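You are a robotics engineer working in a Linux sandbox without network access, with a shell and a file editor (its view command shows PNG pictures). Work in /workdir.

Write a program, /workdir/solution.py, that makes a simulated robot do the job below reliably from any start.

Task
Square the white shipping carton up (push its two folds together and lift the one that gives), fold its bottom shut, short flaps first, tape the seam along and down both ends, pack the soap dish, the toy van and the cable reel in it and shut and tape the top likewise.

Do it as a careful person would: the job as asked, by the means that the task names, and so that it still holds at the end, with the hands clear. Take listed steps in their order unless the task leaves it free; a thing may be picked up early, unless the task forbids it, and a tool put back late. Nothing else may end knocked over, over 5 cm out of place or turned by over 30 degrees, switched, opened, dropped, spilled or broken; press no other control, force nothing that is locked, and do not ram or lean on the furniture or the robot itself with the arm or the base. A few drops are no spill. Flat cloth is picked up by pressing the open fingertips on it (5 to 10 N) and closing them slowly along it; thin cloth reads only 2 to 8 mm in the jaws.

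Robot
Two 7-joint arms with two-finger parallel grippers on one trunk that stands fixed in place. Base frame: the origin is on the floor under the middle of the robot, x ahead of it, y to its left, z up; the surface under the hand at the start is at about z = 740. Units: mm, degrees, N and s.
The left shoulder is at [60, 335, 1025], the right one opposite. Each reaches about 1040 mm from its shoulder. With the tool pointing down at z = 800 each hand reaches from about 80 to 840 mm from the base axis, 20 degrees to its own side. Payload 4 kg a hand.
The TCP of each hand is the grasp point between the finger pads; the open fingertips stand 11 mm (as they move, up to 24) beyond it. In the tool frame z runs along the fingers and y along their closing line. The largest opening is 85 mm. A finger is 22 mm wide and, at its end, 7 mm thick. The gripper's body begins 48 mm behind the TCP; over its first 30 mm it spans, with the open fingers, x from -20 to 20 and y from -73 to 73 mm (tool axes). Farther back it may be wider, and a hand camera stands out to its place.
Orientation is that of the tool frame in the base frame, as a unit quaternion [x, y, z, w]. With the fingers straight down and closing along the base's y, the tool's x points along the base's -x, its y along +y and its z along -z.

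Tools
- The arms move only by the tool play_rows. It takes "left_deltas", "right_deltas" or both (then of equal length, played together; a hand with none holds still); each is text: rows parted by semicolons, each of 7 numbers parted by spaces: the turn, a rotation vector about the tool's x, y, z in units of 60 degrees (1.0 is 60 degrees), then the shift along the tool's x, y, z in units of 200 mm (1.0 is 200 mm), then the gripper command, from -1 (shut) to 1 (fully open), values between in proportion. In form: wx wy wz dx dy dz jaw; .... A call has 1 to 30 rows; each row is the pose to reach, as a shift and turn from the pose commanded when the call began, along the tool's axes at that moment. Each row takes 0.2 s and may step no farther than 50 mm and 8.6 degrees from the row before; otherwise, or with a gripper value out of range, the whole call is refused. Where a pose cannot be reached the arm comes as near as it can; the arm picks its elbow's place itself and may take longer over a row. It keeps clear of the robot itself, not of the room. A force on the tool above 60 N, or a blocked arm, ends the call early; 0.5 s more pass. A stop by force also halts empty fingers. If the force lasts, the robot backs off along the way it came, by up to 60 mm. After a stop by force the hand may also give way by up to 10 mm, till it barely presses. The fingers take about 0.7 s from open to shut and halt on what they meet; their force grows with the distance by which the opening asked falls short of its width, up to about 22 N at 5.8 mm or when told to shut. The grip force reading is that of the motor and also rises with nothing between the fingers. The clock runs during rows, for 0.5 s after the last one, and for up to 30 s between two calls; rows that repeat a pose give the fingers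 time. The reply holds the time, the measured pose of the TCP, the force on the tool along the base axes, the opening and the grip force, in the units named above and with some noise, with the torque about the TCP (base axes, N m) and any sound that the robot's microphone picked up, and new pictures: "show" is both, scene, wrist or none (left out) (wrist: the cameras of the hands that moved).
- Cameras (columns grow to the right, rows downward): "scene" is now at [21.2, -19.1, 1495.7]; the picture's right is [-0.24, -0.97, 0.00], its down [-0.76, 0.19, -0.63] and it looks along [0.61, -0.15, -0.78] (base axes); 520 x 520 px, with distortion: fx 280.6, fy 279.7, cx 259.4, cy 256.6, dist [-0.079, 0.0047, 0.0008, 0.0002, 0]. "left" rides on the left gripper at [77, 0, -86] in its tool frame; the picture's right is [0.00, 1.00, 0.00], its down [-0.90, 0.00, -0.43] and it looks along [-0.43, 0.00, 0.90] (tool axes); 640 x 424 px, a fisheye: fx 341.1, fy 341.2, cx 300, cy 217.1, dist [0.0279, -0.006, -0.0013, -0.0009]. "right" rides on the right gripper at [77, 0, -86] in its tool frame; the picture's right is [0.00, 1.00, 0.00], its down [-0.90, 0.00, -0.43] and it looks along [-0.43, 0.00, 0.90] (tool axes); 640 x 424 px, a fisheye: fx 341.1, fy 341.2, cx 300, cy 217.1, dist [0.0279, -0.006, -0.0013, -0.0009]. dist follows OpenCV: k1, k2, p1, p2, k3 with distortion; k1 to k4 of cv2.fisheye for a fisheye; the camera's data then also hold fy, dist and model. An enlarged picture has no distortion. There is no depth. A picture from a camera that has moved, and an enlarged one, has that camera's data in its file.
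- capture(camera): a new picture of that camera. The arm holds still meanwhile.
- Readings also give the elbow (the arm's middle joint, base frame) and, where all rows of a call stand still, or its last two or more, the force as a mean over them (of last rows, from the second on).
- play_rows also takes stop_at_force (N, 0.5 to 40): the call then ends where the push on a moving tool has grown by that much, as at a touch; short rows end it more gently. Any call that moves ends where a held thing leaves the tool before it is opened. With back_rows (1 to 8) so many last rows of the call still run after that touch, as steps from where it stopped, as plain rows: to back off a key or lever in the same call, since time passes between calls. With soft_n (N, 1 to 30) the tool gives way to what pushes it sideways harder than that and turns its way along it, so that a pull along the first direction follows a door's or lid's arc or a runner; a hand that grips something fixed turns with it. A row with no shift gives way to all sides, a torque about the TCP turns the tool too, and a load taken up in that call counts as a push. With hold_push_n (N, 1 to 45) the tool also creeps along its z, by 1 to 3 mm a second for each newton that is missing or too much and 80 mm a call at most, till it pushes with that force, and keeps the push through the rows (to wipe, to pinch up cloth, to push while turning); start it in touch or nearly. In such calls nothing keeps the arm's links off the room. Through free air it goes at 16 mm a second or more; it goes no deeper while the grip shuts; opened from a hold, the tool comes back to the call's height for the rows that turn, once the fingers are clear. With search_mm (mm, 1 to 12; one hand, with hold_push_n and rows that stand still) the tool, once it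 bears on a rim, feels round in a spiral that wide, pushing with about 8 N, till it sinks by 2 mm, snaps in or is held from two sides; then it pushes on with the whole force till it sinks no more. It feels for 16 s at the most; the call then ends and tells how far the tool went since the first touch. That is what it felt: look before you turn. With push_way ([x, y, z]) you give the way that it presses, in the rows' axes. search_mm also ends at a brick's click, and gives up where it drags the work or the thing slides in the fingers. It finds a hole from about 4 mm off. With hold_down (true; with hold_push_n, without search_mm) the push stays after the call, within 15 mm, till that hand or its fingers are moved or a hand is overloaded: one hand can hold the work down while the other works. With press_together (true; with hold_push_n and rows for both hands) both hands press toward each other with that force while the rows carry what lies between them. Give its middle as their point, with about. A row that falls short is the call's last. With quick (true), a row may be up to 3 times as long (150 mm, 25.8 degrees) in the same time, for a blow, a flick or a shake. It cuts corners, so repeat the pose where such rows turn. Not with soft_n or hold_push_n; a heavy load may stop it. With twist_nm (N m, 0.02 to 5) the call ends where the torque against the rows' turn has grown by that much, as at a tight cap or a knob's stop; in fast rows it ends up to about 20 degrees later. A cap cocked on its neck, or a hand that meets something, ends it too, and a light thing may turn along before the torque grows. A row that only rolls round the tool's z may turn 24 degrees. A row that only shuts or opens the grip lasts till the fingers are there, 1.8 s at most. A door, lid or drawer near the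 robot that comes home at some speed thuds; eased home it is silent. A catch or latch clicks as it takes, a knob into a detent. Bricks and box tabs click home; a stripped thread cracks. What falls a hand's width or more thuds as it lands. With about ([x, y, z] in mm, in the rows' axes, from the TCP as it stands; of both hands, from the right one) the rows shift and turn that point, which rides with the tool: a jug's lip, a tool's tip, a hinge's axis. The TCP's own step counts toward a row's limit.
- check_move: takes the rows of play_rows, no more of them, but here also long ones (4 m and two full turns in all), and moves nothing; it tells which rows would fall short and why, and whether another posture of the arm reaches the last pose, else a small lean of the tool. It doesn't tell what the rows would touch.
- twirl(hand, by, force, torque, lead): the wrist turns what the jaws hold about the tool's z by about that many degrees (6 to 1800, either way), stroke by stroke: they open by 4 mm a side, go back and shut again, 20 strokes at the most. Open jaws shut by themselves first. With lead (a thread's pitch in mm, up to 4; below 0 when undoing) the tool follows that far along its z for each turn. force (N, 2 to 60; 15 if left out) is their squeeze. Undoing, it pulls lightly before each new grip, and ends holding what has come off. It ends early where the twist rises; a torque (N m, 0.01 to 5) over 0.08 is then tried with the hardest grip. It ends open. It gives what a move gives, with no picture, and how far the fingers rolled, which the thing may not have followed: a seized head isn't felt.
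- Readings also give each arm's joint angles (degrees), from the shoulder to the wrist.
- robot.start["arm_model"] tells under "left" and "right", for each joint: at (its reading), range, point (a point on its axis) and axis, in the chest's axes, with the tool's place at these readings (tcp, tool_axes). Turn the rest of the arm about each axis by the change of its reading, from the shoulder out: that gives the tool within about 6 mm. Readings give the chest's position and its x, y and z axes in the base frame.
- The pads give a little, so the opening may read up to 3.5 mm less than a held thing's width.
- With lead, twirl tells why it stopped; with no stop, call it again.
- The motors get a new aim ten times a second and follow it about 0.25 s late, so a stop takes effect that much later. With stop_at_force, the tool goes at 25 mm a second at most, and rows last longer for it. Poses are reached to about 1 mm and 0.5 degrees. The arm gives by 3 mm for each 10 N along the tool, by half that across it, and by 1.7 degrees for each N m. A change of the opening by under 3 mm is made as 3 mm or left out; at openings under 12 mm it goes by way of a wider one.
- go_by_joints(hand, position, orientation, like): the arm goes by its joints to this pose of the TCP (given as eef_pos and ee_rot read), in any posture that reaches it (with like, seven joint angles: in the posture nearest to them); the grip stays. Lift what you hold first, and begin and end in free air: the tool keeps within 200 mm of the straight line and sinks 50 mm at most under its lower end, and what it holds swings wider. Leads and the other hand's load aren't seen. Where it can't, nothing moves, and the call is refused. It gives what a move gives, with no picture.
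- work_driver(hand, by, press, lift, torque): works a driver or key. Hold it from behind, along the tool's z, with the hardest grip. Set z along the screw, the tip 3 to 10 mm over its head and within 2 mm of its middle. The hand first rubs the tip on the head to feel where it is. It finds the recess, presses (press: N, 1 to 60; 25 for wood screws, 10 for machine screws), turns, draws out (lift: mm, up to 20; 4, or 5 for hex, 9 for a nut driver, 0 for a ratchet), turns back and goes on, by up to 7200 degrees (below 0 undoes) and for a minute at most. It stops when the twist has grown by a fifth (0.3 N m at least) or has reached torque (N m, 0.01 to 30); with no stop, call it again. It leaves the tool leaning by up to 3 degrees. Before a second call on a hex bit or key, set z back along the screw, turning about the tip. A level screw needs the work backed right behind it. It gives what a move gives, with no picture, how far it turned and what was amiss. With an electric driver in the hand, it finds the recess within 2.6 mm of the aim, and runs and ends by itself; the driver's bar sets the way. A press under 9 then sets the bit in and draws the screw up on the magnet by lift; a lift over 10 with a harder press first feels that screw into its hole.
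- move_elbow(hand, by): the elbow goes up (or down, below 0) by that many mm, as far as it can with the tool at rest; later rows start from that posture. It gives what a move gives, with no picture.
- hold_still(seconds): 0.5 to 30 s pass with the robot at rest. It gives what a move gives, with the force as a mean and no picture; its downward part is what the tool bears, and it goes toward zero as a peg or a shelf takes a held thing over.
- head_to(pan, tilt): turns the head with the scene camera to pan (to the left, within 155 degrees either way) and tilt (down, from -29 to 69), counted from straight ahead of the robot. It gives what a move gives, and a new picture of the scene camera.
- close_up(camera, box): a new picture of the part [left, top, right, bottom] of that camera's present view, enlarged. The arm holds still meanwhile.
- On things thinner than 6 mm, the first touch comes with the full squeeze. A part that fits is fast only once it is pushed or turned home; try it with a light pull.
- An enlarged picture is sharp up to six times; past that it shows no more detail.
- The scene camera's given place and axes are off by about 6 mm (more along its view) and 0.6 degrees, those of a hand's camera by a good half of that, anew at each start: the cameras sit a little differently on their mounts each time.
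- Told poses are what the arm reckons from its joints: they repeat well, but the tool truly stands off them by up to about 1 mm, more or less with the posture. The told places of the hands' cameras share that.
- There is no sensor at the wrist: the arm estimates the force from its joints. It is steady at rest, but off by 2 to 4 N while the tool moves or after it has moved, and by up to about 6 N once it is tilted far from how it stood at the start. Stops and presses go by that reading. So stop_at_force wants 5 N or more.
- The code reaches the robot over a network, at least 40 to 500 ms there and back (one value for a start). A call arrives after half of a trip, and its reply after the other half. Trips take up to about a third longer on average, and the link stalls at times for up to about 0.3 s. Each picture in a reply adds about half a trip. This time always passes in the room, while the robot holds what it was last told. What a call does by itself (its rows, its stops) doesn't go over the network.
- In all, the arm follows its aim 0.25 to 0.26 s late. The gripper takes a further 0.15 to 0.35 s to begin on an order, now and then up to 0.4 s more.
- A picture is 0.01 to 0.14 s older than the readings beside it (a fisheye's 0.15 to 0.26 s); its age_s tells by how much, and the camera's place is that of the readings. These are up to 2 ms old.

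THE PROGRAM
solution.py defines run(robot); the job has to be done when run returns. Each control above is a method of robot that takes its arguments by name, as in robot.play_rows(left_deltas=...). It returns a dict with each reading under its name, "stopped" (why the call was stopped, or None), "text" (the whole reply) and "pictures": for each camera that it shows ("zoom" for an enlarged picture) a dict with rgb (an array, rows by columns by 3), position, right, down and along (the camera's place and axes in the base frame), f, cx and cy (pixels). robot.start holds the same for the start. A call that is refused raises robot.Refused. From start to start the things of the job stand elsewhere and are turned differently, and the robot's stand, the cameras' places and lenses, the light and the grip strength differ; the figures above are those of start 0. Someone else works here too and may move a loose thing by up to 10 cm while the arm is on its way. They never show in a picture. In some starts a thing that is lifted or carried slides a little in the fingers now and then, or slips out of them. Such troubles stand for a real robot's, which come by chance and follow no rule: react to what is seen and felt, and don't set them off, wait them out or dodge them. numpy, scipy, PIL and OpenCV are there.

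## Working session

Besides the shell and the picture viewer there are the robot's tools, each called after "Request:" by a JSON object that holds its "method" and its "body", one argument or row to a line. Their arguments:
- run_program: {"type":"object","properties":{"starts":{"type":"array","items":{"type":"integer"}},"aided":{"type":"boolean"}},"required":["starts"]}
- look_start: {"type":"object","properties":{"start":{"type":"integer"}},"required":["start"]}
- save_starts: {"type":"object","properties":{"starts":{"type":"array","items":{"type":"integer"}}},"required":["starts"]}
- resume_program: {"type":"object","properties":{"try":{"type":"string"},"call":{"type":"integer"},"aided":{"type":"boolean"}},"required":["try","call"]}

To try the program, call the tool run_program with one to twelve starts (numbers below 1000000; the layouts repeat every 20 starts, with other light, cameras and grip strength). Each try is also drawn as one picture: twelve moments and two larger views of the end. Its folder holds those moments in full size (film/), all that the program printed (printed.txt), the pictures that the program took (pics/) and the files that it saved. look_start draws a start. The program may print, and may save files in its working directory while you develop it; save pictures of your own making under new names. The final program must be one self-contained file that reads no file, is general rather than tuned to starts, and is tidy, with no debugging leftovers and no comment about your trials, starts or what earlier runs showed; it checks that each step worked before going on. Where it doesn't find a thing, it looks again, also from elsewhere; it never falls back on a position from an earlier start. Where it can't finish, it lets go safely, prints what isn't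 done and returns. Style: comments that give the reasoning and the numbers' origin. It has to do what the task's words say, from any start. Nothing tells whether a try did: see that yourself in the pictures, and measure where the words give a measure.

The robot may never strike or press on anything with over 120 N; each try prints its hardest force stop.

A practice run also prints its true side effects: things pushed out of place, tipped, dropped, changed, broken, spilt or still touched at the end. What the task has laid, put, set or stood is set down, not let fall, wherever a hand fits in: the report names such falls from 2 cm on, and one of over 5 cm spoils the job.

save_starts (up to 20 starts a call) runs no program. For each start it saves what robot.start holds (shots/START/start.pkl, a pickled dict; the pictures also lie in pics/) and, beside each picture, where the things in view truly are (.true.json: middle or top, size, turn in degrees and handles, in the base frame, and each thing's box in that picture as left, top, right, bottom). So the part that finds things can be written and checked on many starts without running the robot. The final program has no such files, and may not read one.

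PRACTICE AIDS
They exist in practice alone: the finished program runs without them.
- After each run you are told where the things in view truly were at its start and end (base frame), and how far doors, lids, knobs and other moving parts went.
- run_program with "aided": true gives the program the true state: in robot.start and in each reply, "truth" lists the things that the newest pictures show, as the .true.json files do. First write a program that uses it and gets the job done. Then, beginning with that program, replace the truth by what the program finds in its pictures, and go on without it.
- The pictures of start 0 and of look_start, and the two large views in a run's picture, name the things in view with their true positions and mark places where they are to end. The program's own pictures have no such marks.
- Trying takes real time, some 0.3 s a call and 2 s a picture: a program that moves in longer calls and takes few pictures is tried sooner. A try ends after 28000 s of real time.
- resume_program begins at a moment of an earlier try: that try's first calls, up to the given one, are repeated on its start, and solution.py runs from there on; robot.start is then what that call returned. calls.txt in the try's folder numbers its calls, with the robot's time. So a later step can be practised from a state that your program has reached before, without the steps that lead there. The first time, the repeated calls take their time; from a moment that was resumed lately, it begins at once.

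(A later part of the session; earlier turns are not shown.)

View /tmp/m.png

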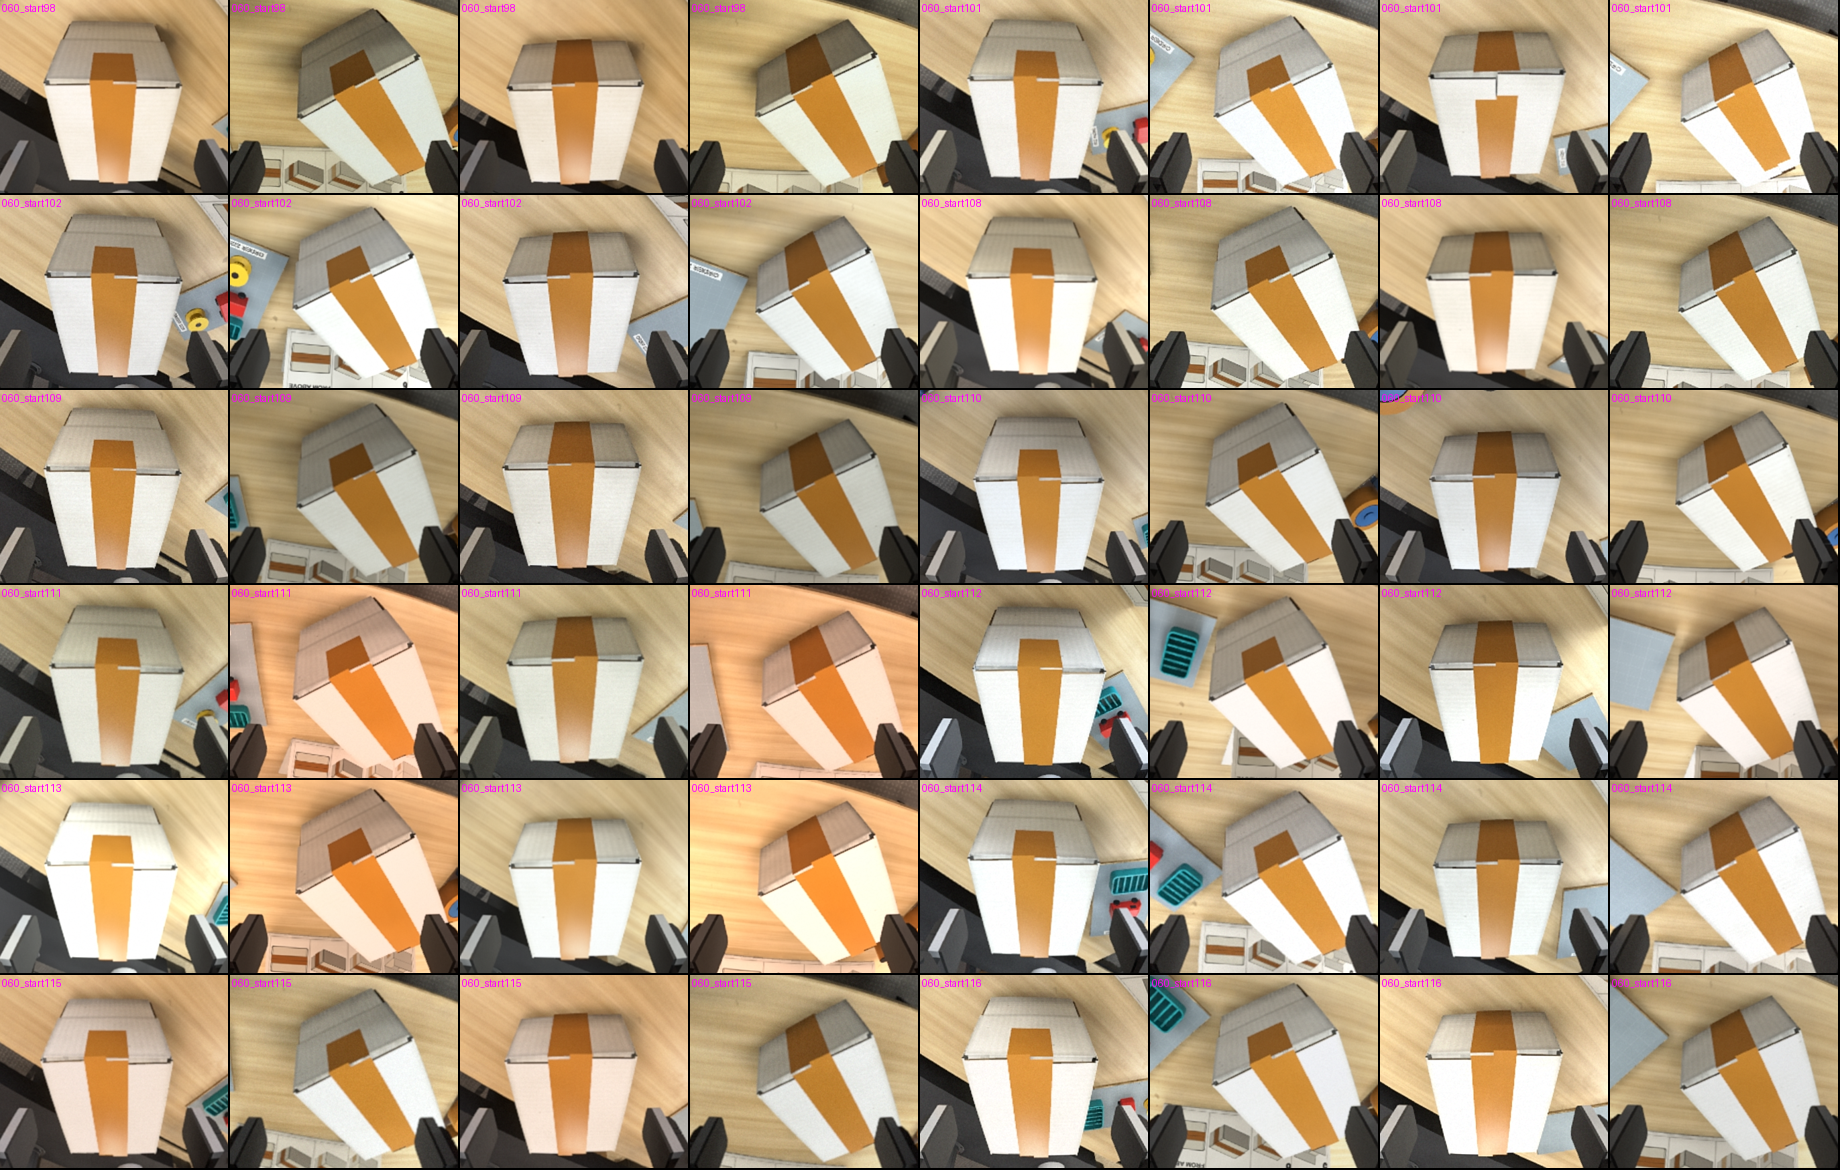

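```bash
cd /workdir && cat src/g_tape.py
```

```text
# ---------------------------------------------------------------- taping

ROLLER = vec(141.5, -50.5, 0)   # its axle, in the gun's frame
ROLLER_RADIUS = 12
HANDLE = vec(-40, -17, 3)       # where the fingers close, just behind the roll
# Held there, the gun can turn nose down in the jaws till its handle rests against the hand.
# It is worked like that: it is steady, and it keeps the wrist away from the shoulder.
SEATED, SEATED_AT = 38, vec(-52, -17, -5)
GUN_HIGH = HIGH + 120           # the drooping nose hangs that far under the fingertips
# How far the held gun gives at its roller, in mm/N: along the handle, and across it.
GIVE = vec(1 / 1.5, 1 / 0.38)
# A face of the carton: the way to press on it (along the seam, upward), the force, and the
# step in mm by which to feel for it. Tape takes from 4 N on; 8 N on a wall open the jaws.
Face = namedtuple("Face", "way force step")
FIRST_WALL = Face(vec(1, 0), 5.2, 2)
SEAM = Face(vec(0, -1), 6.5, 1.5)
LAST_WALL = Face(vec(-1, 0), 5.2, 2)


def hand_on_gun(droop):
    """The TCP and the tool's axes in the gun's frame, at a droop of its nose."""
    share = np.clip(droop / SEATED, 0, 1)
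    return HANDLE + share * (SEATED_AT - HANDLE), turn_by(-droop * Y) @ tool_axes(-Z, -X)


def on_gun(place, grip, height=0, opening=0, droop=0, lean=0, camera=-1):
    """The left hand at a point of a gun that lies at a place; with a droop, only the nose is
    on the table. The hand leans toward the nose, and has its camera on that side (1) or not."""
    origin, along, across = table_frame(place)
    nose = vec(150, 0, -GUN_HALF)
    offset = turn_by(droop * Y) @ (grip - nose) + (nose[0], 0, height)
    axes = turn_by(lean * across) @ tool_axes(-Z, camera * along)
    return {"left": Pose(origin + offset @ [along, across, Z], axes, opening)}


def come_down(hands, pose):
    """Gently, from above the carton's height. Returns whether the hand met something."""
    hands.travel(all_moved(pose, 190 * Z))
    return hands.go(pose, stop_at_force=12)


def take_handle(hands, pose):
    if come_down(hands, pose) or not 18 < hands.grip("left", 0) < 26:       # it reads 22
        hands.grip("left", pose["left"].opening)
        raise Trouble("the tape gun's handle was not caught")
    hands.laden.add("left")


class GunRescue:
    """Brings a gun that has slipped from the hand back to its place, hub up."""

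    LANE = vec(410, 455, 90)    # left of the carton, where the gun has room to be turned

    def __init__(self, hands, scene):
        self.hands, self.scene, self.gun = hands, scene, FallenGun()

    def bring_to(self, home):
        """Looks, does what the gun needs next, and looks again."""
        def off(spot):
            return np.linalg.norm(spot[:2] - place[:2])

        for _ in range(10):
            seen = self.scene.approach(self.gun, self.scene.find(self.gun, vec(470, 380, 0), 400),
                                       lambda at: looking_at("left", at[0] + 40, at[1]))
            place = vec(*self.gun.points(vec(0, 0, 0), seen)[:2], seen[2])
            goal, side = (self.LANE, -1) if self.gun.turned(seen) else (home, 1)
            if self.gun.turned(seen) % 180:
                self.topple(seen)
            elif min(off(self.LANE), off(home)) > 70:
                self.slide(seen, 2 * GUN_HALF, vec(*(self.LANE - place)[:2], 0))
            elif off(goal) > 25 or abs(wrap(place[2] - goal[2])) > 10:
                self.drag(place, goal, vec(-85, -17 * side, 0))
            elif goal is self.LANE:
                self.turn_over(place)
            else:
                return
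        raise Trouble("the tape gun does not come to lie hub up")

    @staticmethod
    def within_reach(place, grip, mean_heading):
        """Near the table's edge and far out the hand has to lean, for its wrist's sake.
        Its camera takes the side that faces away from the shoulder."""
        lean = min(sorted(range(-40, 41, 5), key=abs),
                   key=lambda lean: strain("left", on_gun(place, grip, lean=lean)["left"], 280))
        outward = heading(mean_heading) @ (table_frame(place)[0] - SHOULDER["left"])
        return {"lean": lean, "camera": 1 if outward > 0 else -1}

    def lead(self, grasp, *stations):
        """Takes the handle, leads it through some stations, and lets go."""
        take_handle(self.hands, grasp)
        try:
            self.hands.go(*stations, stop_at_force=25)
        finally:
            self.hands.laden.discard("left")
            self.hands.grip("left", 55)
            self.hands.retreat()

    def slide(self, seen, height, shift):
        """Beside the carton or the leaflet there is no room for the open hand. So a shut
        one presses on top of the roll and draws it along, leaning the way that it goes."""
        def finger(point):
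            return min((tips_at(point, leaning(unit(shift), lean, camera), edge=1)
                        for lean in (25, 15, 5)), key=lambda pose: strain("left", pose, 290))

        hands, top = self.hands, vec(*seen[:2], TABLE + height)
        camera = heading(camera_side("left", top, heading_of(shift)))
        met = come_down(hands, {"left": finger(top - 20 * Z)})
        higher = hands.aim["left"].position[2] - finger(top).position[2]
        if not met or higher > 15:
            raise Trouble("the fingers did not come down on the tape gun's roll")
        pressed = top + Z * (higher - 7)        # about 11 N
        hands.go(20, {"left": finger(pressed)})
        hands.go({"left": finger(pressed + shift)}, stop_at_force=25)
        hands.retreat()

    def topple(self, seen):
        """A push from the side would only shove it along. Drawn sideways by its top, with
        the finger's force adding to the table's friction, it falls toward the lane."""
        across = table_frame(seen)[2]
        side = np.sign((self.LANE + (40, 0, 0) - seen[:3])[:2] @ across[:2]) or 1
        self.slide(seen, 2 * ROLL_RADIUS, 80 * side * across)

    def drag(self, place, goal, grip):
        """Over the table: to the lane, round about the gun's middle, and on to the goal."""
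        turns = place[2] + np.linspace(0, wrap(goal[2] - place[2]), 12)
        how = self.within_reach(place, grip, turns.mean())
        way = [place, *(vec(*self.LANE[:2], turn) for turn in turns), goal]
        self.lead(on_gun(place, grip, 0, 55, **how),
                  *(on_gun(spot, grip, 3, **how) for spot in way), on_gun(goal, grip, **how))

    def turn_over(self, place):
        """End over end. Held by the handle's end, the gun is swung down and 25 degrees past
        upright. With its nose on the table it then turns in the jaws as it is laid down."""
        def at(droop, lean, height=0):
            return on_gun(self.LANE + (0, 0, 180), vec(-125, -17, 0), height, 0, droop, lean, 1)

        grasp = on_gun(place, vec(-125, 17, -1))
        arc = [at(droop, np.interp(droop, (5, 55), (0, -115))) for droop in range(75, -1, -5)]
        self.lead(on_gun(place, vec(-125, 17, -1), 0, 55), all_moved(grasp, 150 * Z),
                  at(75, 0, 35), at(75, -115, 35), *arc)


class HeldGun(Thing):
    """The gun in a hand. Its place is (x, y, droop, z), with x, y and z counted from where
    that droop would put it: they take up the camera's error and any slide in the jaws."""

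    def __init__(self, hand):
        super().__init__(GUN.name, GUN.colour, GUN.shape, range(-24, 31, 6))
        self.hand = hand

    def points(self, points, droop):
        tcp, axes = hand_on_gun(droop)
        return self.hand.position + (points - tcp) @ axes @ self.hand.axes.T

    def solids(self, place):
        return [self.points(solid - GUN_HALF * Z, place[2]) + place[[0, 1, 3]]
                for solid in self.shape]


class TapeGun:
    """The left hand works the gun while the right hand holds the flaps down."""

    # Above the carton and side-on to the head, with the gun's nose toward the right hand.
    SHOWN = Pose(vec(380, 120, 1150), tool_axes(-Z, heading(105)), 0)

    def __init__(self, hands, scene, carton):
        self.hands, self.scene, self.carton = hands, scene, carton
        self.home = None        # where it belongs
        self.at_home = True
        self.droop, self.jaws = 0, 0
        self.free = None        # the force reading with the roller out of touch
        self.felt = vec(0, 0)   # how much farther the carton is felt: along the seam and the gun
        self.strips = 0         # laid on the present seam

    # ------------------------------------------------------------ taking it, putting it back

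    @staticmethod
    def grasp_pose(place, height=0, opening=55, droop=0):
        return on_gun(place, hand_on_gun(droop)[0], height, opening, droop)

    def fetch(self):
        hands, self.at_home = self.hands, False
        self.home = self.scene.approach(GUN, self.home, lambda at: self.grasp_pose(at, 190, 85))
        take_handle(hands, self.grasp_pose(self.home))
        self.droop = SEATED
        hands.go(75, self.grasp_pose(self.home, 150, 0))

    def seat(self):
        """A weak grip lets the gun droop by its own weight. Else the right hand presses on
        the roll's side till the handle meets the left hand. A gun that has slid down in the
        jaws droops farther by itself, and less under that finger."""
        hands, held, nose = self.hands, HeldGun(self.SHOWN), -self.SHOWN.axes[:, 0]

        def finger(droop, gap=0):
            point = held.points(vec(75, 9.5, 28 + gap), droop)
            return {"right": tips_at(point, leaning(nose, 30, nose))}

        for force in (6, 8, 10, None):
            hands.travel({"left": self.SHOWN}, GUN_HIGH)
            seen = locate(self.scene.overview(), held, vec(0, 0, 20, 0), 30)
            if seen is None:
                raise Trouble("the tape gun is not to be seen in the hand")
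            self.droop, self.jaws = seen[2], hands.pose("left").opening
            if abs(self.droop - SEATED) < 3.7:
                return
            if force and self.droop < SEATED:
                hands.travel(finger(self.droop, 30), self.SHOWN.position[2] + 60)
                hands.go(*(finger(droop) for droop in np.linspace(self.droop, SEATED + 8, 8)),
                         stop_at_force=force)
                hands.go(finger(SEATED, 50))
        raise Trouble("the tape gun has slid in the jaws")

    def put_back(self):
        """Nose first, and then down round the nose till the gun lies flat.

        Taping leaves the shoulder or the wrist turned over. Unwinding would swing the gun
        about near the table's edge, so it comes last. Till then the hand can only roll
        clockwise; and with both turned over, its joints' stops keep it 12 degrees aslant.
        """
        def at(height, droop):
            pose = self.grasp_pose(self.home, height + 79 * cos_sin(aslant)[1], 0, droop)["left"]
            tilt = turn_by(-aslant * heading(self.home[2]))     # onto the roll's edge, 79 mm out
            return {"left": pose._replace(axes=tilt @ pose.axes)}

        hands, over = self.hands, self.hands.turned_over("left")
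        aslant = 14 * over.all()
        try:
            hands.go(240, *hands.way_over(at(25, self.droop), HIGH + 60, 120 * over.any()))
            hands.go(*(at(0, droop) for droop in np.linspace(self.droop, 0, 7)), stop_at_force=20)
        except OutOfReach:
            hands.unwind("left", GUN_HIGH)
            raise
        hands.laden.discard("left")
        self.at_home = True
        hands.grip("left", 55)
        hands.unwind("left")

    def recover(self):
        """After a mishap, with both hands free: it may have slipped out and lie anywhere."""
        if not self.at_home:
            GunRescue(self.hands, self.scene).bring_to(self.home)
            self.at_home = True

    # ------------------------------------------------------------ laying tape

    def roller_at(self, u, z, pitch, push=(0, 0)):
        """The pose that puts the roller on the seam's line, u along it from the middle and
        z above the shut flaps. The gun points up by pitch from the way along the seam.
        Push is the force that the roller is to press with, along the seam and upward."""
        centre, along, across = self.carton.frame()
        c, s = cos_sin(pitch)
        gun = np.column_stack([along * c + Z * s, along * s - Z * c, across])
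        force = along * push[0] + Z * push[1]
        roller = (centre + along * (u + self.felt[0]) + Z * (SHUT + z) + gun[:, 0] * self.felt[1]
                  + gun[:, :2] @ (GIVE * (force @ gun[:, :2])))
        tcp, axes = hand_on_gun(self.droop)
        return {"left": Pose(roller + gun @ (tcp - ROLLER), gun @ axes, 0)}

    def holder_at(self, u, z, aside=0, opening=70, place=None):
        """The right hand's fingertips, one on each long flap."""
        centre, along, across = self.carton.frame(place)
        point = centre + along * u + Z * (SHUT + z) - across * aside
        return {"right": tips_at(point, tool_axes(-Z, along), opening)}

    def hold_down(self, u):
        """13 mm of overtravel gives 15 N, which shuts the flaps and pins the carton."""
        self.hands.go(self.holder_at(u, 50, opening=60), 80, self.holder_at(u, 5, opening=60),
                      30, self.holder_at(u, -13, opening=60))
        if not 4 < self.hands.held_back("right")[2] < 16:
            raise Trouble("the flaps do not lie flat under the hand")

    def pressing(self, face):
        way = face.way @ [self.carton.frame()[1], Z]
        return (self.free - self.hands.read("left", "force")) @ way

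    def roll(self, face, spots, landing=True):
        """Rolls over spots 20 mm apart. Tape comes off the roll with a rip at about each.

        Till that is heard the roller goes in step by step, but to little more than its
        force, and not so far that the gun prises the jaws open. When it lands on a face it
        begins eight steps short, and allows for the force reading's error.
        """
        hands, deeper = self.hands, face.step * face.way * (1, -1)
        if landing:
            self.free = hands.read("left", "force")
            self.felt = self.felt - 8 * deeper
        for number, spot in enumerate(spots):
            most = face.force + (2.5 if landing and number == 0 else 0.5)
            since = len(hands.heard)
            for steps in range(22):
                hands.go(30, self.roller_at(*spot, face.way * face.force))
                if np.linalg.norm(hands.read("left", "force") - self.free) > 22:
                    raise Trouble("the roller is caught on an edge")
                if "rip" in hands.heard[since:]:
                    self.felt = self.felt + deeper * (steps > 0)
                    break
                if self.pressing(face) > most or hands.pose("left").opening > self.jaws + 1.5:
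                    self.felt = self.felt - deeper * (steps > 0)
                    break
                self.felt = self.felt + deeper
            else:
                raise Trouble("the roller does not meet the carton")

    def cut(self, u, z, since):
        """Raising the handle brings the blade down on the tape, which parts with a snap."""
        for pitch in (-140, -132, -126, -121, -116, -111):
            if "snap" in self.hands.heard[since:] or self.pressing(LAST_WALL) > 12:
                break
            self.hands.go(30, self.roller_at(u, z, pitch, (-3, 0)))
        return "snap" in self.hands.heard[since:]

    def lay_strip(self):
        """One strip: up the right end wall, along the seam and down the left end wall.

        The gun's handle keeps away from the holding hand: it stands at -80 degrees at first
        and at -149 in the end, 20 degrees short of where the blade touches. The roller
        would catch on the card's edges, so it passes them without touching.
        """
        hands, at, carton = self.hands, self.roller_at, self.carton
        wall, top = END + CARD + ROLLER_RADIUS, ROLLER_RADIUS
        self.felt, begun = vec(0, 0), len(hands.heard)
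        hands.travel(at(-wall - 22, 60, -82), GUN_HIGH)
        carton.approach(lambda place: self.holder_at(68, 130, opening=85, place=place))
        self.hold_down(68)
        hands.go(100, at(-wall - 22, 60, -82), at(-wall - 22, -50, -80))
        self.roll(FIRST_WALL, [(-wall, z, -80) for z in (-50, -30, -11)])
        hands.go(30, at(-wall - 4, -11, -80), at(-wall - 4, 14, -80), at(-110, 28, -75),
                 at(-90, 28, -70))
        self.roll(SEAM, [(u, top, -70) for u in (-90, -70, -50, -30)])
        carton.shape = Box(carton.shape.centre, 90, 90)
        # The tape now holds the flaps. The right hand goes round the gun, to its other side.
        hands.go(60, self.holder_at(68, 10), 200, self.holder_at(68, 60),
                 self.holder_at(68, 60, 135), self.holder_at(-70, 60, 135))
        self.roll(SEAM, [(u, top, -74 - 0.6 * (u + 20)) for u in range(-10, 71, 20)], False)
        hands.go(self.holder_at(-70, 60))
        self.hold_down(-70)
        self.roll(SEAM, [(90, top, -130)], False)
        hands.go(40, at(98, 20, -135), at(wall, 20, -142), at(wall + 14, 5, -149),
                 at(wall + 14, -13, -149))
        since = len(hands.heard)
        self.roll(LAST_WALL, [(wall, z, -149) for z in (-13, -31, -50)])
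        parted = self.cut(wall, -52, since)
        hands.go(60, at(wall + 30, -52, -125), 150, at(wall + 40, 70, -115))
        hands.go(60, self.holder_at(-70, 10), 200, self.holder_at(-70, 80))
        if "snap" in hands.heard[begun:since]:
            raise Trouble("the tape tore on the way")
        self.strips += 1
        if not parted:
            raise Trouble("the tape was not cut")

    def is_taped(self):
        """Looks at the brown strip from both ends. It is laid 60 mm down each wall; after
        a second strip, over half of that will do."""
        def stance(place):
            return {hand: moved(pose, 60 * Z)._replace(opening=85)
                    for hand, pose in carton.flap_poses(place, True, 0, 30).items()}

        def taped(view, us, zs):
            """A fit to that one view takes out the error of its camera."""
            centre, along, across = carton.frame(refine([view], carton.shape, carton.place)[0])
            lines = [centre + block(us, (aside,), SHUT + vec(*zs)) @ [along, across, Z]
                     for aside in (-10, 0, 10)]
            return (view.sample("brown", np.array(lines)) > 0.5).any(axis=0)

        carton = self.carton
        carton.place = self.scene.approach(carton.shape, carton.place, stance)
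        depths = (-15, -35, -57) if self.strips == 1 else (-15, -35)
        ends = [taped(view, [side * (END + CARD)], depths)
                for view, side in zip(self.scene.views, (1, -1))]
        seam = [taped(view, range(-90, 91, 20), [0]) for view in self.scene.views]
        return np.all(ends) and np.any(seam, axis=0).all()

    def tape(self):
        """A mishap after the strip was laid doesn't call for another one."""
        if not (self.strips and self.is_taped()):
            self.hands.park(*HANDS)
            self.fetch()
            self.seat()
            self.lay_strip()
            self.hands.park("right")
            self.put_back()
            if not self.is_taped():
                raise Trouble("the tape does not cover the seam and both ends")
        self.strips = 0
```

```bash
cd /workdir && ls runs/060_start101 | head -80
```

```text
calls.txt
film
film.png
loc001.pkl
loc002.pkl
loc003.pkl
loc004.pkl
loc005.pkl
loc006.pkl
loc007.pkl
loc008.pkl
loc009.pkl
loc010.pkl
loc011.pkl
loc012.pkl
loc013.pkl
loc014.pkl
loc015.pkl
loc016.pkl
loc017.pkl
loc018.pkl
loc019.pkl
loc020.pkl
loc021.pkl
loc022.pkl
loc023.pkl
loc024.pkl
loc025.pkl
loc026.pkl
loc027.pkl
loc028.pkl
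loc029.pkl
loc030.pkl
loc031.pkl
loc032.pkl
loc033.pkl
loc034.pkl
loc035.pkl
loc036.pkl
loc037.pkl
loc038.pkl
loc039.pkl
loc040.pkl
loc041.pkl
loc042.pkl
loc043.pkl
log.txt
pics
printed.txt
solution.py
state01.pkl
state02.pkl
state03.pkl
state04.pkl
state05.pkl
state06.pkl
state07.pkl
state08.pkl
state09.pkl
state10.pkl
state11.pkl
state12.pkl
state13.pkl
state14.pkl
state15.pkl
state16.pkl
```

```bash
cd /workdir && cat dev/hooks.py; cat dev/build.sh; cat dev/tapes2.py; cat runs/060_start101/printed.txt | tail -30; wc -l runs/060_start101/log.txt; head -5 runs/060_start101/log.txt
```

```text
# ================= DEV HOOKS =================
import pickle, base64, time, traceback, sys
np.set_printoptions(precision=1, suppress=True, linewidth=200)
LOG = open('log.txt', 'a')
TRUTH = {}
def log(*a):
    print(*a, file=LOG); LOG.flush()
def say(*a):
    print(*a); log(*a)
def f0(v): return '[' + ' '.join('%.0f' % x for x in v) + ']'
def f1(v): return '[' + ' '.join('%.1f' % x for x in v) + ']'
_call = Hands.call
NCALL = [0]; HH = []
def call(self, control, **a):
    if not HH: HH.append(self)
    r = _call(self, control, **a); NCALL[0] += 1
    t = r.get('truth')
    if t:
        for th in (t['things'] if isinstance(t, dict) else t): TRUTH[th['name'].replace('white shipping carton ', '')] = th
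    extra = [l for l in r['text'].split('\n') if not l.startswith(('time', 'left_', 'right_', 'chest', 'head')) and 'joints allow' not in l and 'stops so far' not in l and 'picture' not in l]
    if extra and control != 'capture': log('   TEXT', NCALL[0], ' / '.join(extra)[:260])
    if control == 'go_by_joints': h = a['hand']; log(NCALL[0], 't%.0f' % r['time'], 'JOINTS', h, f0(self.read(h, 'eef_pos')), f0(self.read(h, 'joint angles')))
    return r
Hands.call = call
_go = Hands.go
def go(self, *s, **o):
    who = sys._getframe(1).f_code.co_name
    try: return _go(self, *s, **o)
    finally:
        used = [h for h in HANDS if any(h in x for x in s if isinstance(x, dict))]
        log(NCALL[0], 't%.0f' % self.readings['time'], who, *('| %s p%s e%s F%s M%s w%.0f q%s' % (h[0].upper(), f0(self.read(h, 'eef_pos')), f1(self.held_back(h)), f1(self.read(h, 'force')), f1(self.read(h, 'moment')), self.read(h, 'grip_width'), f0(self.read(h, 'joint angles'))) for h in used))
Hands.go = go
def true_place(thing):
    if isinstance(thing, HeldGun):
        t = TRUTH.get('blue tape gun'); log('  GUN', t and {k: t[k] for k in ('centre', 'yaw', 'tilt', 'handles') if k in t}, 'model centre', f1(thing.points(vec(0, 0, 0), 38)), f1(thing.points(vec(0, 0, 0), 0))); return None
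    if isinstance(thing, FallenGun):
        t = TRUTH.get('blue tape gun'); log('  GUN', t and {k: t[k] for k in ('centre', 'yaw', 'tilt', 'handles') if k in t}); return None
    if thing.name == 'carton':
        i = TRUTH.get('inside')
        if not i: return None
        yaw = i['yaw'] + 180; top = vec(*i['top'])
        if isinstance(thing, (Tube, Lying)):
            return vec(*(top + 45 * heading(yaw - 90))[:2], wrap(yaw), TRUTH.get('left wall', {}).get('now', 0))
        yaw = wrap(yaw - 70, 180) + 70; th = TRUTH.get('left wall', {}).get('now', 90)
        return vec(*(top - 72 * cos_sin(th)[0] * heading(yaw))[:2], yaw)
    t = TRUTH.get('blue tape gun' if thing is GUN else thing.name)
    return vec(*t['centre'][:2], t['yaw']) if t else None
def shape_key(s): return ('Tube',) if isinstance(s, Tube) else ('Lying', s.shape[0][:, 1].max()) if isinstance(s, Lying) else ('Box', s.centre, s.short, s.long) if isinstance(s, Box) else (s.name,)
_fit = fit; NLOC = [0]
def fit(views, thing, guess, reach):
    place, share = _fit(views, thing, guess, reach); t = true_place(thing); NLOC[0] += 1
    log('  LOC', NLOC[0], *shape_key(thing), len(views), 'guess', f0(guess), 'seen', f1(place), '%.2f' % share, *(('err', f1(place[:len(t)] - t[:len(place)])) if t is not None else ()))
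    pickle.dump(dict(pics=[{**v.camera, 'position': v.eye} for v in views], thing=shape_key(thing), guess=guess, reach=reach, true=t, truth=dict(TRUTH)), open('loc%03d.pkl' % NLOC[0], 'wb'))
    return place, share
_init = Trouble.__init__
def tinit(self, *a):
    _init(self, *a); log('!! TROUBLE', NCALL[0], *(f'{f.name}:{f.lineno}' for f in traceback.extract_stack()[-5:-1] if f.name != 'call'), str(a[0])[:250])
Trouble.__init__ = tinit
def state(job):
    c = job.carton
    return dict(cal=job.hands.camera_error, aim={h: tuple(p) for h, p in job.hands.aim.items()}, laden=job.hands.laden, place=c.place, shape=shape_key(c.shape), home=job.gun.home, berths=job.berths, berth=next((k for k, b in job.berths.items() if b is c.berth), None), goods={t.name: p for t, p in job.packer.places.items()})
def restore(job, d):
    job.hands.aim = {h: Pose(*p) for h, p in d['aim'].items()}; job.hands.laden = d['laden']; job.carton.place = d['place']
    job.carton.shape = globals()[d['shape'][0]](*d['shape'][1:]); job.gun.home = d['home']; job.berths = d['berths']; job.carton.berth = job.berths.get(d.get('berth'))
    job.packer.places = {t: d['goods'][t.name] for t in PACKING if t.name in d['goods']}
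def summary(job):
    if not TRUTH: return ''
    TRUTH.clear(); job.hands.call('capture', camera='scene'); o = ''
    for k, t in sorted(TRUTH.items()):
        if 'now' in t and abs(t['now']) > 3 and k not in ('right wall', 'back wall'): o += '%s=%.0f ' % (''.join(w[0] for w in k.split()), t['now'])
    t = true_place(job.carton.shape)
    if t is not None and job.carton.place is not None: o += 'err' + f0(job.carton.place[:3] - t[:3])
    return o
ARM = {'left': {'at': [3.31, 17.16, -31.73, 79.21, 8.97, 86.14, 145.47], 'range': [[-175.0, 175.0], [-126.0, 126.0], [-175.0, 175.0], [2.0, 145.0], [-175.0, 175.0], [-117.0, 117.0], [-175.0, 175.0]], 'point': [[60.0, 330.0, -128.4], [60.3, 335.4, 0.0], [122.6, 338.1, 201.0], [181.1, 329.3, 403.0], [348.9, 206.3, 389.9], [436.0, 146.3, 382.8], [435.8, 146.3, 215.3]], 'axis': [[0.0, 0.0, -1.0], [0.0577, 0.9983, 0.0], [0.2945, -0.017, 0.9555], [0.5508, 0.8201, -0.1551], [0.8223, -0.565, -0.0676], [0.5664, 0.8242, 0.0004], [-0.0001, 0.0006, -1.0]], 'slides': [False, False, False, False, False, False, False], 'tcp': [435.8, 146.4, 73.3], 'tool_axes': [[-1.0, -0.0005, 0.0001], [-0.0005, 1.0, 0.0006], [-0.0001, 0.0006, -1.0]]}, 'right': {'at': [-42.15, 23.64, -87.69, 83.18, 23.79, 95.23, 137.07], 'range': [[-175.0, 175.0], [-126.0, 126.0], [-175.0, 175.0], [2.0, 145.0], [-175.0, 175.0], [-117.0, 117.0], [-175.0, 175.0]], 'point': [[60.0, -330.0, -128.4], [56.4, -334.0, 0.0], [114.6, -395.3, 192.7], [173.0, -447.8, 388.0], [320.7, -302.2, 409.9], [397.7, -230.1, 419.7], [397.9, -230.0, 252.3]], 'axis': [[0.0, 0.0, 1.0], [0.6711, 0.7414, 0.0], [-0.2972, 0.2691, -0.9161], [-0.6516, 0.6442, 0.4006], [-0.7283, -0.679, -0.0928], [-0.6818, 0.7315, -0.0011], [-0.002, -0.0004, 1.0]], 'slides': [False, False, False, False, False, False, False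], 'tcp': [398.2, -229.9, 110.2], 'tool_axes': [[-1.0, -0.001, -0.002], [-0.001, 1.0, 0.0004], [0.002, 0.0004, -1.0]]}}
def run(robot):
    if RESUME:
        robot.start.setdefault('arm_model', ARM); d = pickle.loads(base64.b64decode(RESUME))[1]; Hands.calibrate = lambda s, h: d.get('cal', {}).get(h, vec(0, 0, 0))
    job = Job(robot); log('CAL', job.hands.camera_error); steps = job.steps(); first = 0
    if RESUME:
        first, d = pickle.loads(base64.b64decode(RESUME)); restore(job, d)
    if CUSTOM: steps = CUSTOM(job, steps)
    for number, (name, berth, step) in enumerate(steps):
        if number < first: continue
        if number >= STOP: break
        log('==', number, name)
        try: bad = not job.attempt(berth, step)
        except Exception: bad = 'python'; say(traceback.format_exc()[-600:])
        if bad:
            say('FAIL', number, name); log(summary(job))
            with suppress(Trouble): job.free_hands()
            return
        s = summary(job); log('-- done', number, 'call', NCALL[0], 't%.0f' % job.hands.readings['time'], s)
        pickle.dump((number + 1, state(job), job.hands.readings['time']), open('state%02d.pkl' % (number + 1), 'wb'))
    say('END t%.0f' % job.hands.readings['time'])
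RESUME = None; STOP = 99; CUSTOM = None
#!/bin/bash
# build.sh [final] | build.sh [extra python lines...]
cd /workdir; cat src/?_*.py > /tmp/final.py
if [ "$1" = final ]; then cp /tmp/final.py solution.py; else cat /tmp/final.py dev/hooks.py > solution.py; for l in "$@"; do if [ -f "$l" ]; then cat "$l"; else echo "$l"; fi >> solution.py; done; fi
python3 -m py_compile solution.py && wc -l /tmp/final.py
"""tapes2.py RUN [starts] -> /tmp/m.png: the last tape-check views (bottom L,R, top L,R) of each start, from pics/"""
import sys,glob,json,os
from PIL import Image, ImageDraw
def pairs(r):
    out=[]
    for f in sorted(glob.glob(r+'/pics/*_left.json'), key=lambda f:int(os.path.basename(f).split('_')[0])):
        n=int(os.path.basename(f).split('_')[0]); g=f'{r}/pics/{n+1:03d}_right.json'
        if not os.path.exists(g): continue
        d=json.load(open(f)); a=d['along']
        if a[0]<-0.33 and a[1]<-0.3 and -0.78<a[2]<-0.745: out.append((d['position'][2]>1075,f[:-4]+'png',g[:-4]+'png'))
    return out
if __name__=='__main__':
    runs=sorted(glob.glob(f'/workdir/runs/{sys.argv[1]}_*'),key=lambda r:int(r.split('start')[-1]))
    if len(sys.argv)>2: runs=[r for r in runs if r.split('start')[-1] in sys.argv[2:]]
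    w,h=230,195; W=Image.new('RGB',(8*w,h*((len(runs)+1)//2)))
    for n,r in enumerate(runs):
        p=pairs(r); print(r.split('/')[-1],[(b,os.path.basename(l)[:-9]) for b,l,_ in p])
        for j,bottom in enumerate((True,False)):
            q=[x for x in p if x[0]==bottom]
            for k,f in enumerate(q[-1][1:] if q else ()):
                im=Image.open(f).convert('RGB').crop((130,70,470,360)).resize((w-2,h-2)); ImageDraw.Draw(im).text((2,2),r.split('/')[-1],fill=(255,0,255)); W.paste(im,((n%2*4+2*j+k)*w,n//2*h))
    W.save('/tmp/m.png')
END t939
407 runs/060_start101/log.txt
CAL {'left': array([-0.4, -2.3, -0.4]), 'right': array([ 1.8, -1.4, -0.2]), 'scene': array([0., 0., 0.])}
== 0 find the things
1 t6 travel | L p[388 391 1151] e[-0.4 -0.4 0.3] F[-1.0 -1.5 -1.6] M[0.3 -0.1 -0.1] w85 q[-17 4 -8 83 1 95 3] | R p[389 -391 1150] e[-0.1 -0.7 -0.4] F[-0.5 0.3 0.2] M[0.0 -0.0 0.1] w85 q[-16 5 -7 83 2 95 3]
  LOC 1 Tube 1 guess [420 150 90 2] seen [383.8 151.7 88.9 1.6] 0.92
  LOC 2 tape gun 1 guess [460 420 0] seen [449.4 437.7 354.0] 0.92
```

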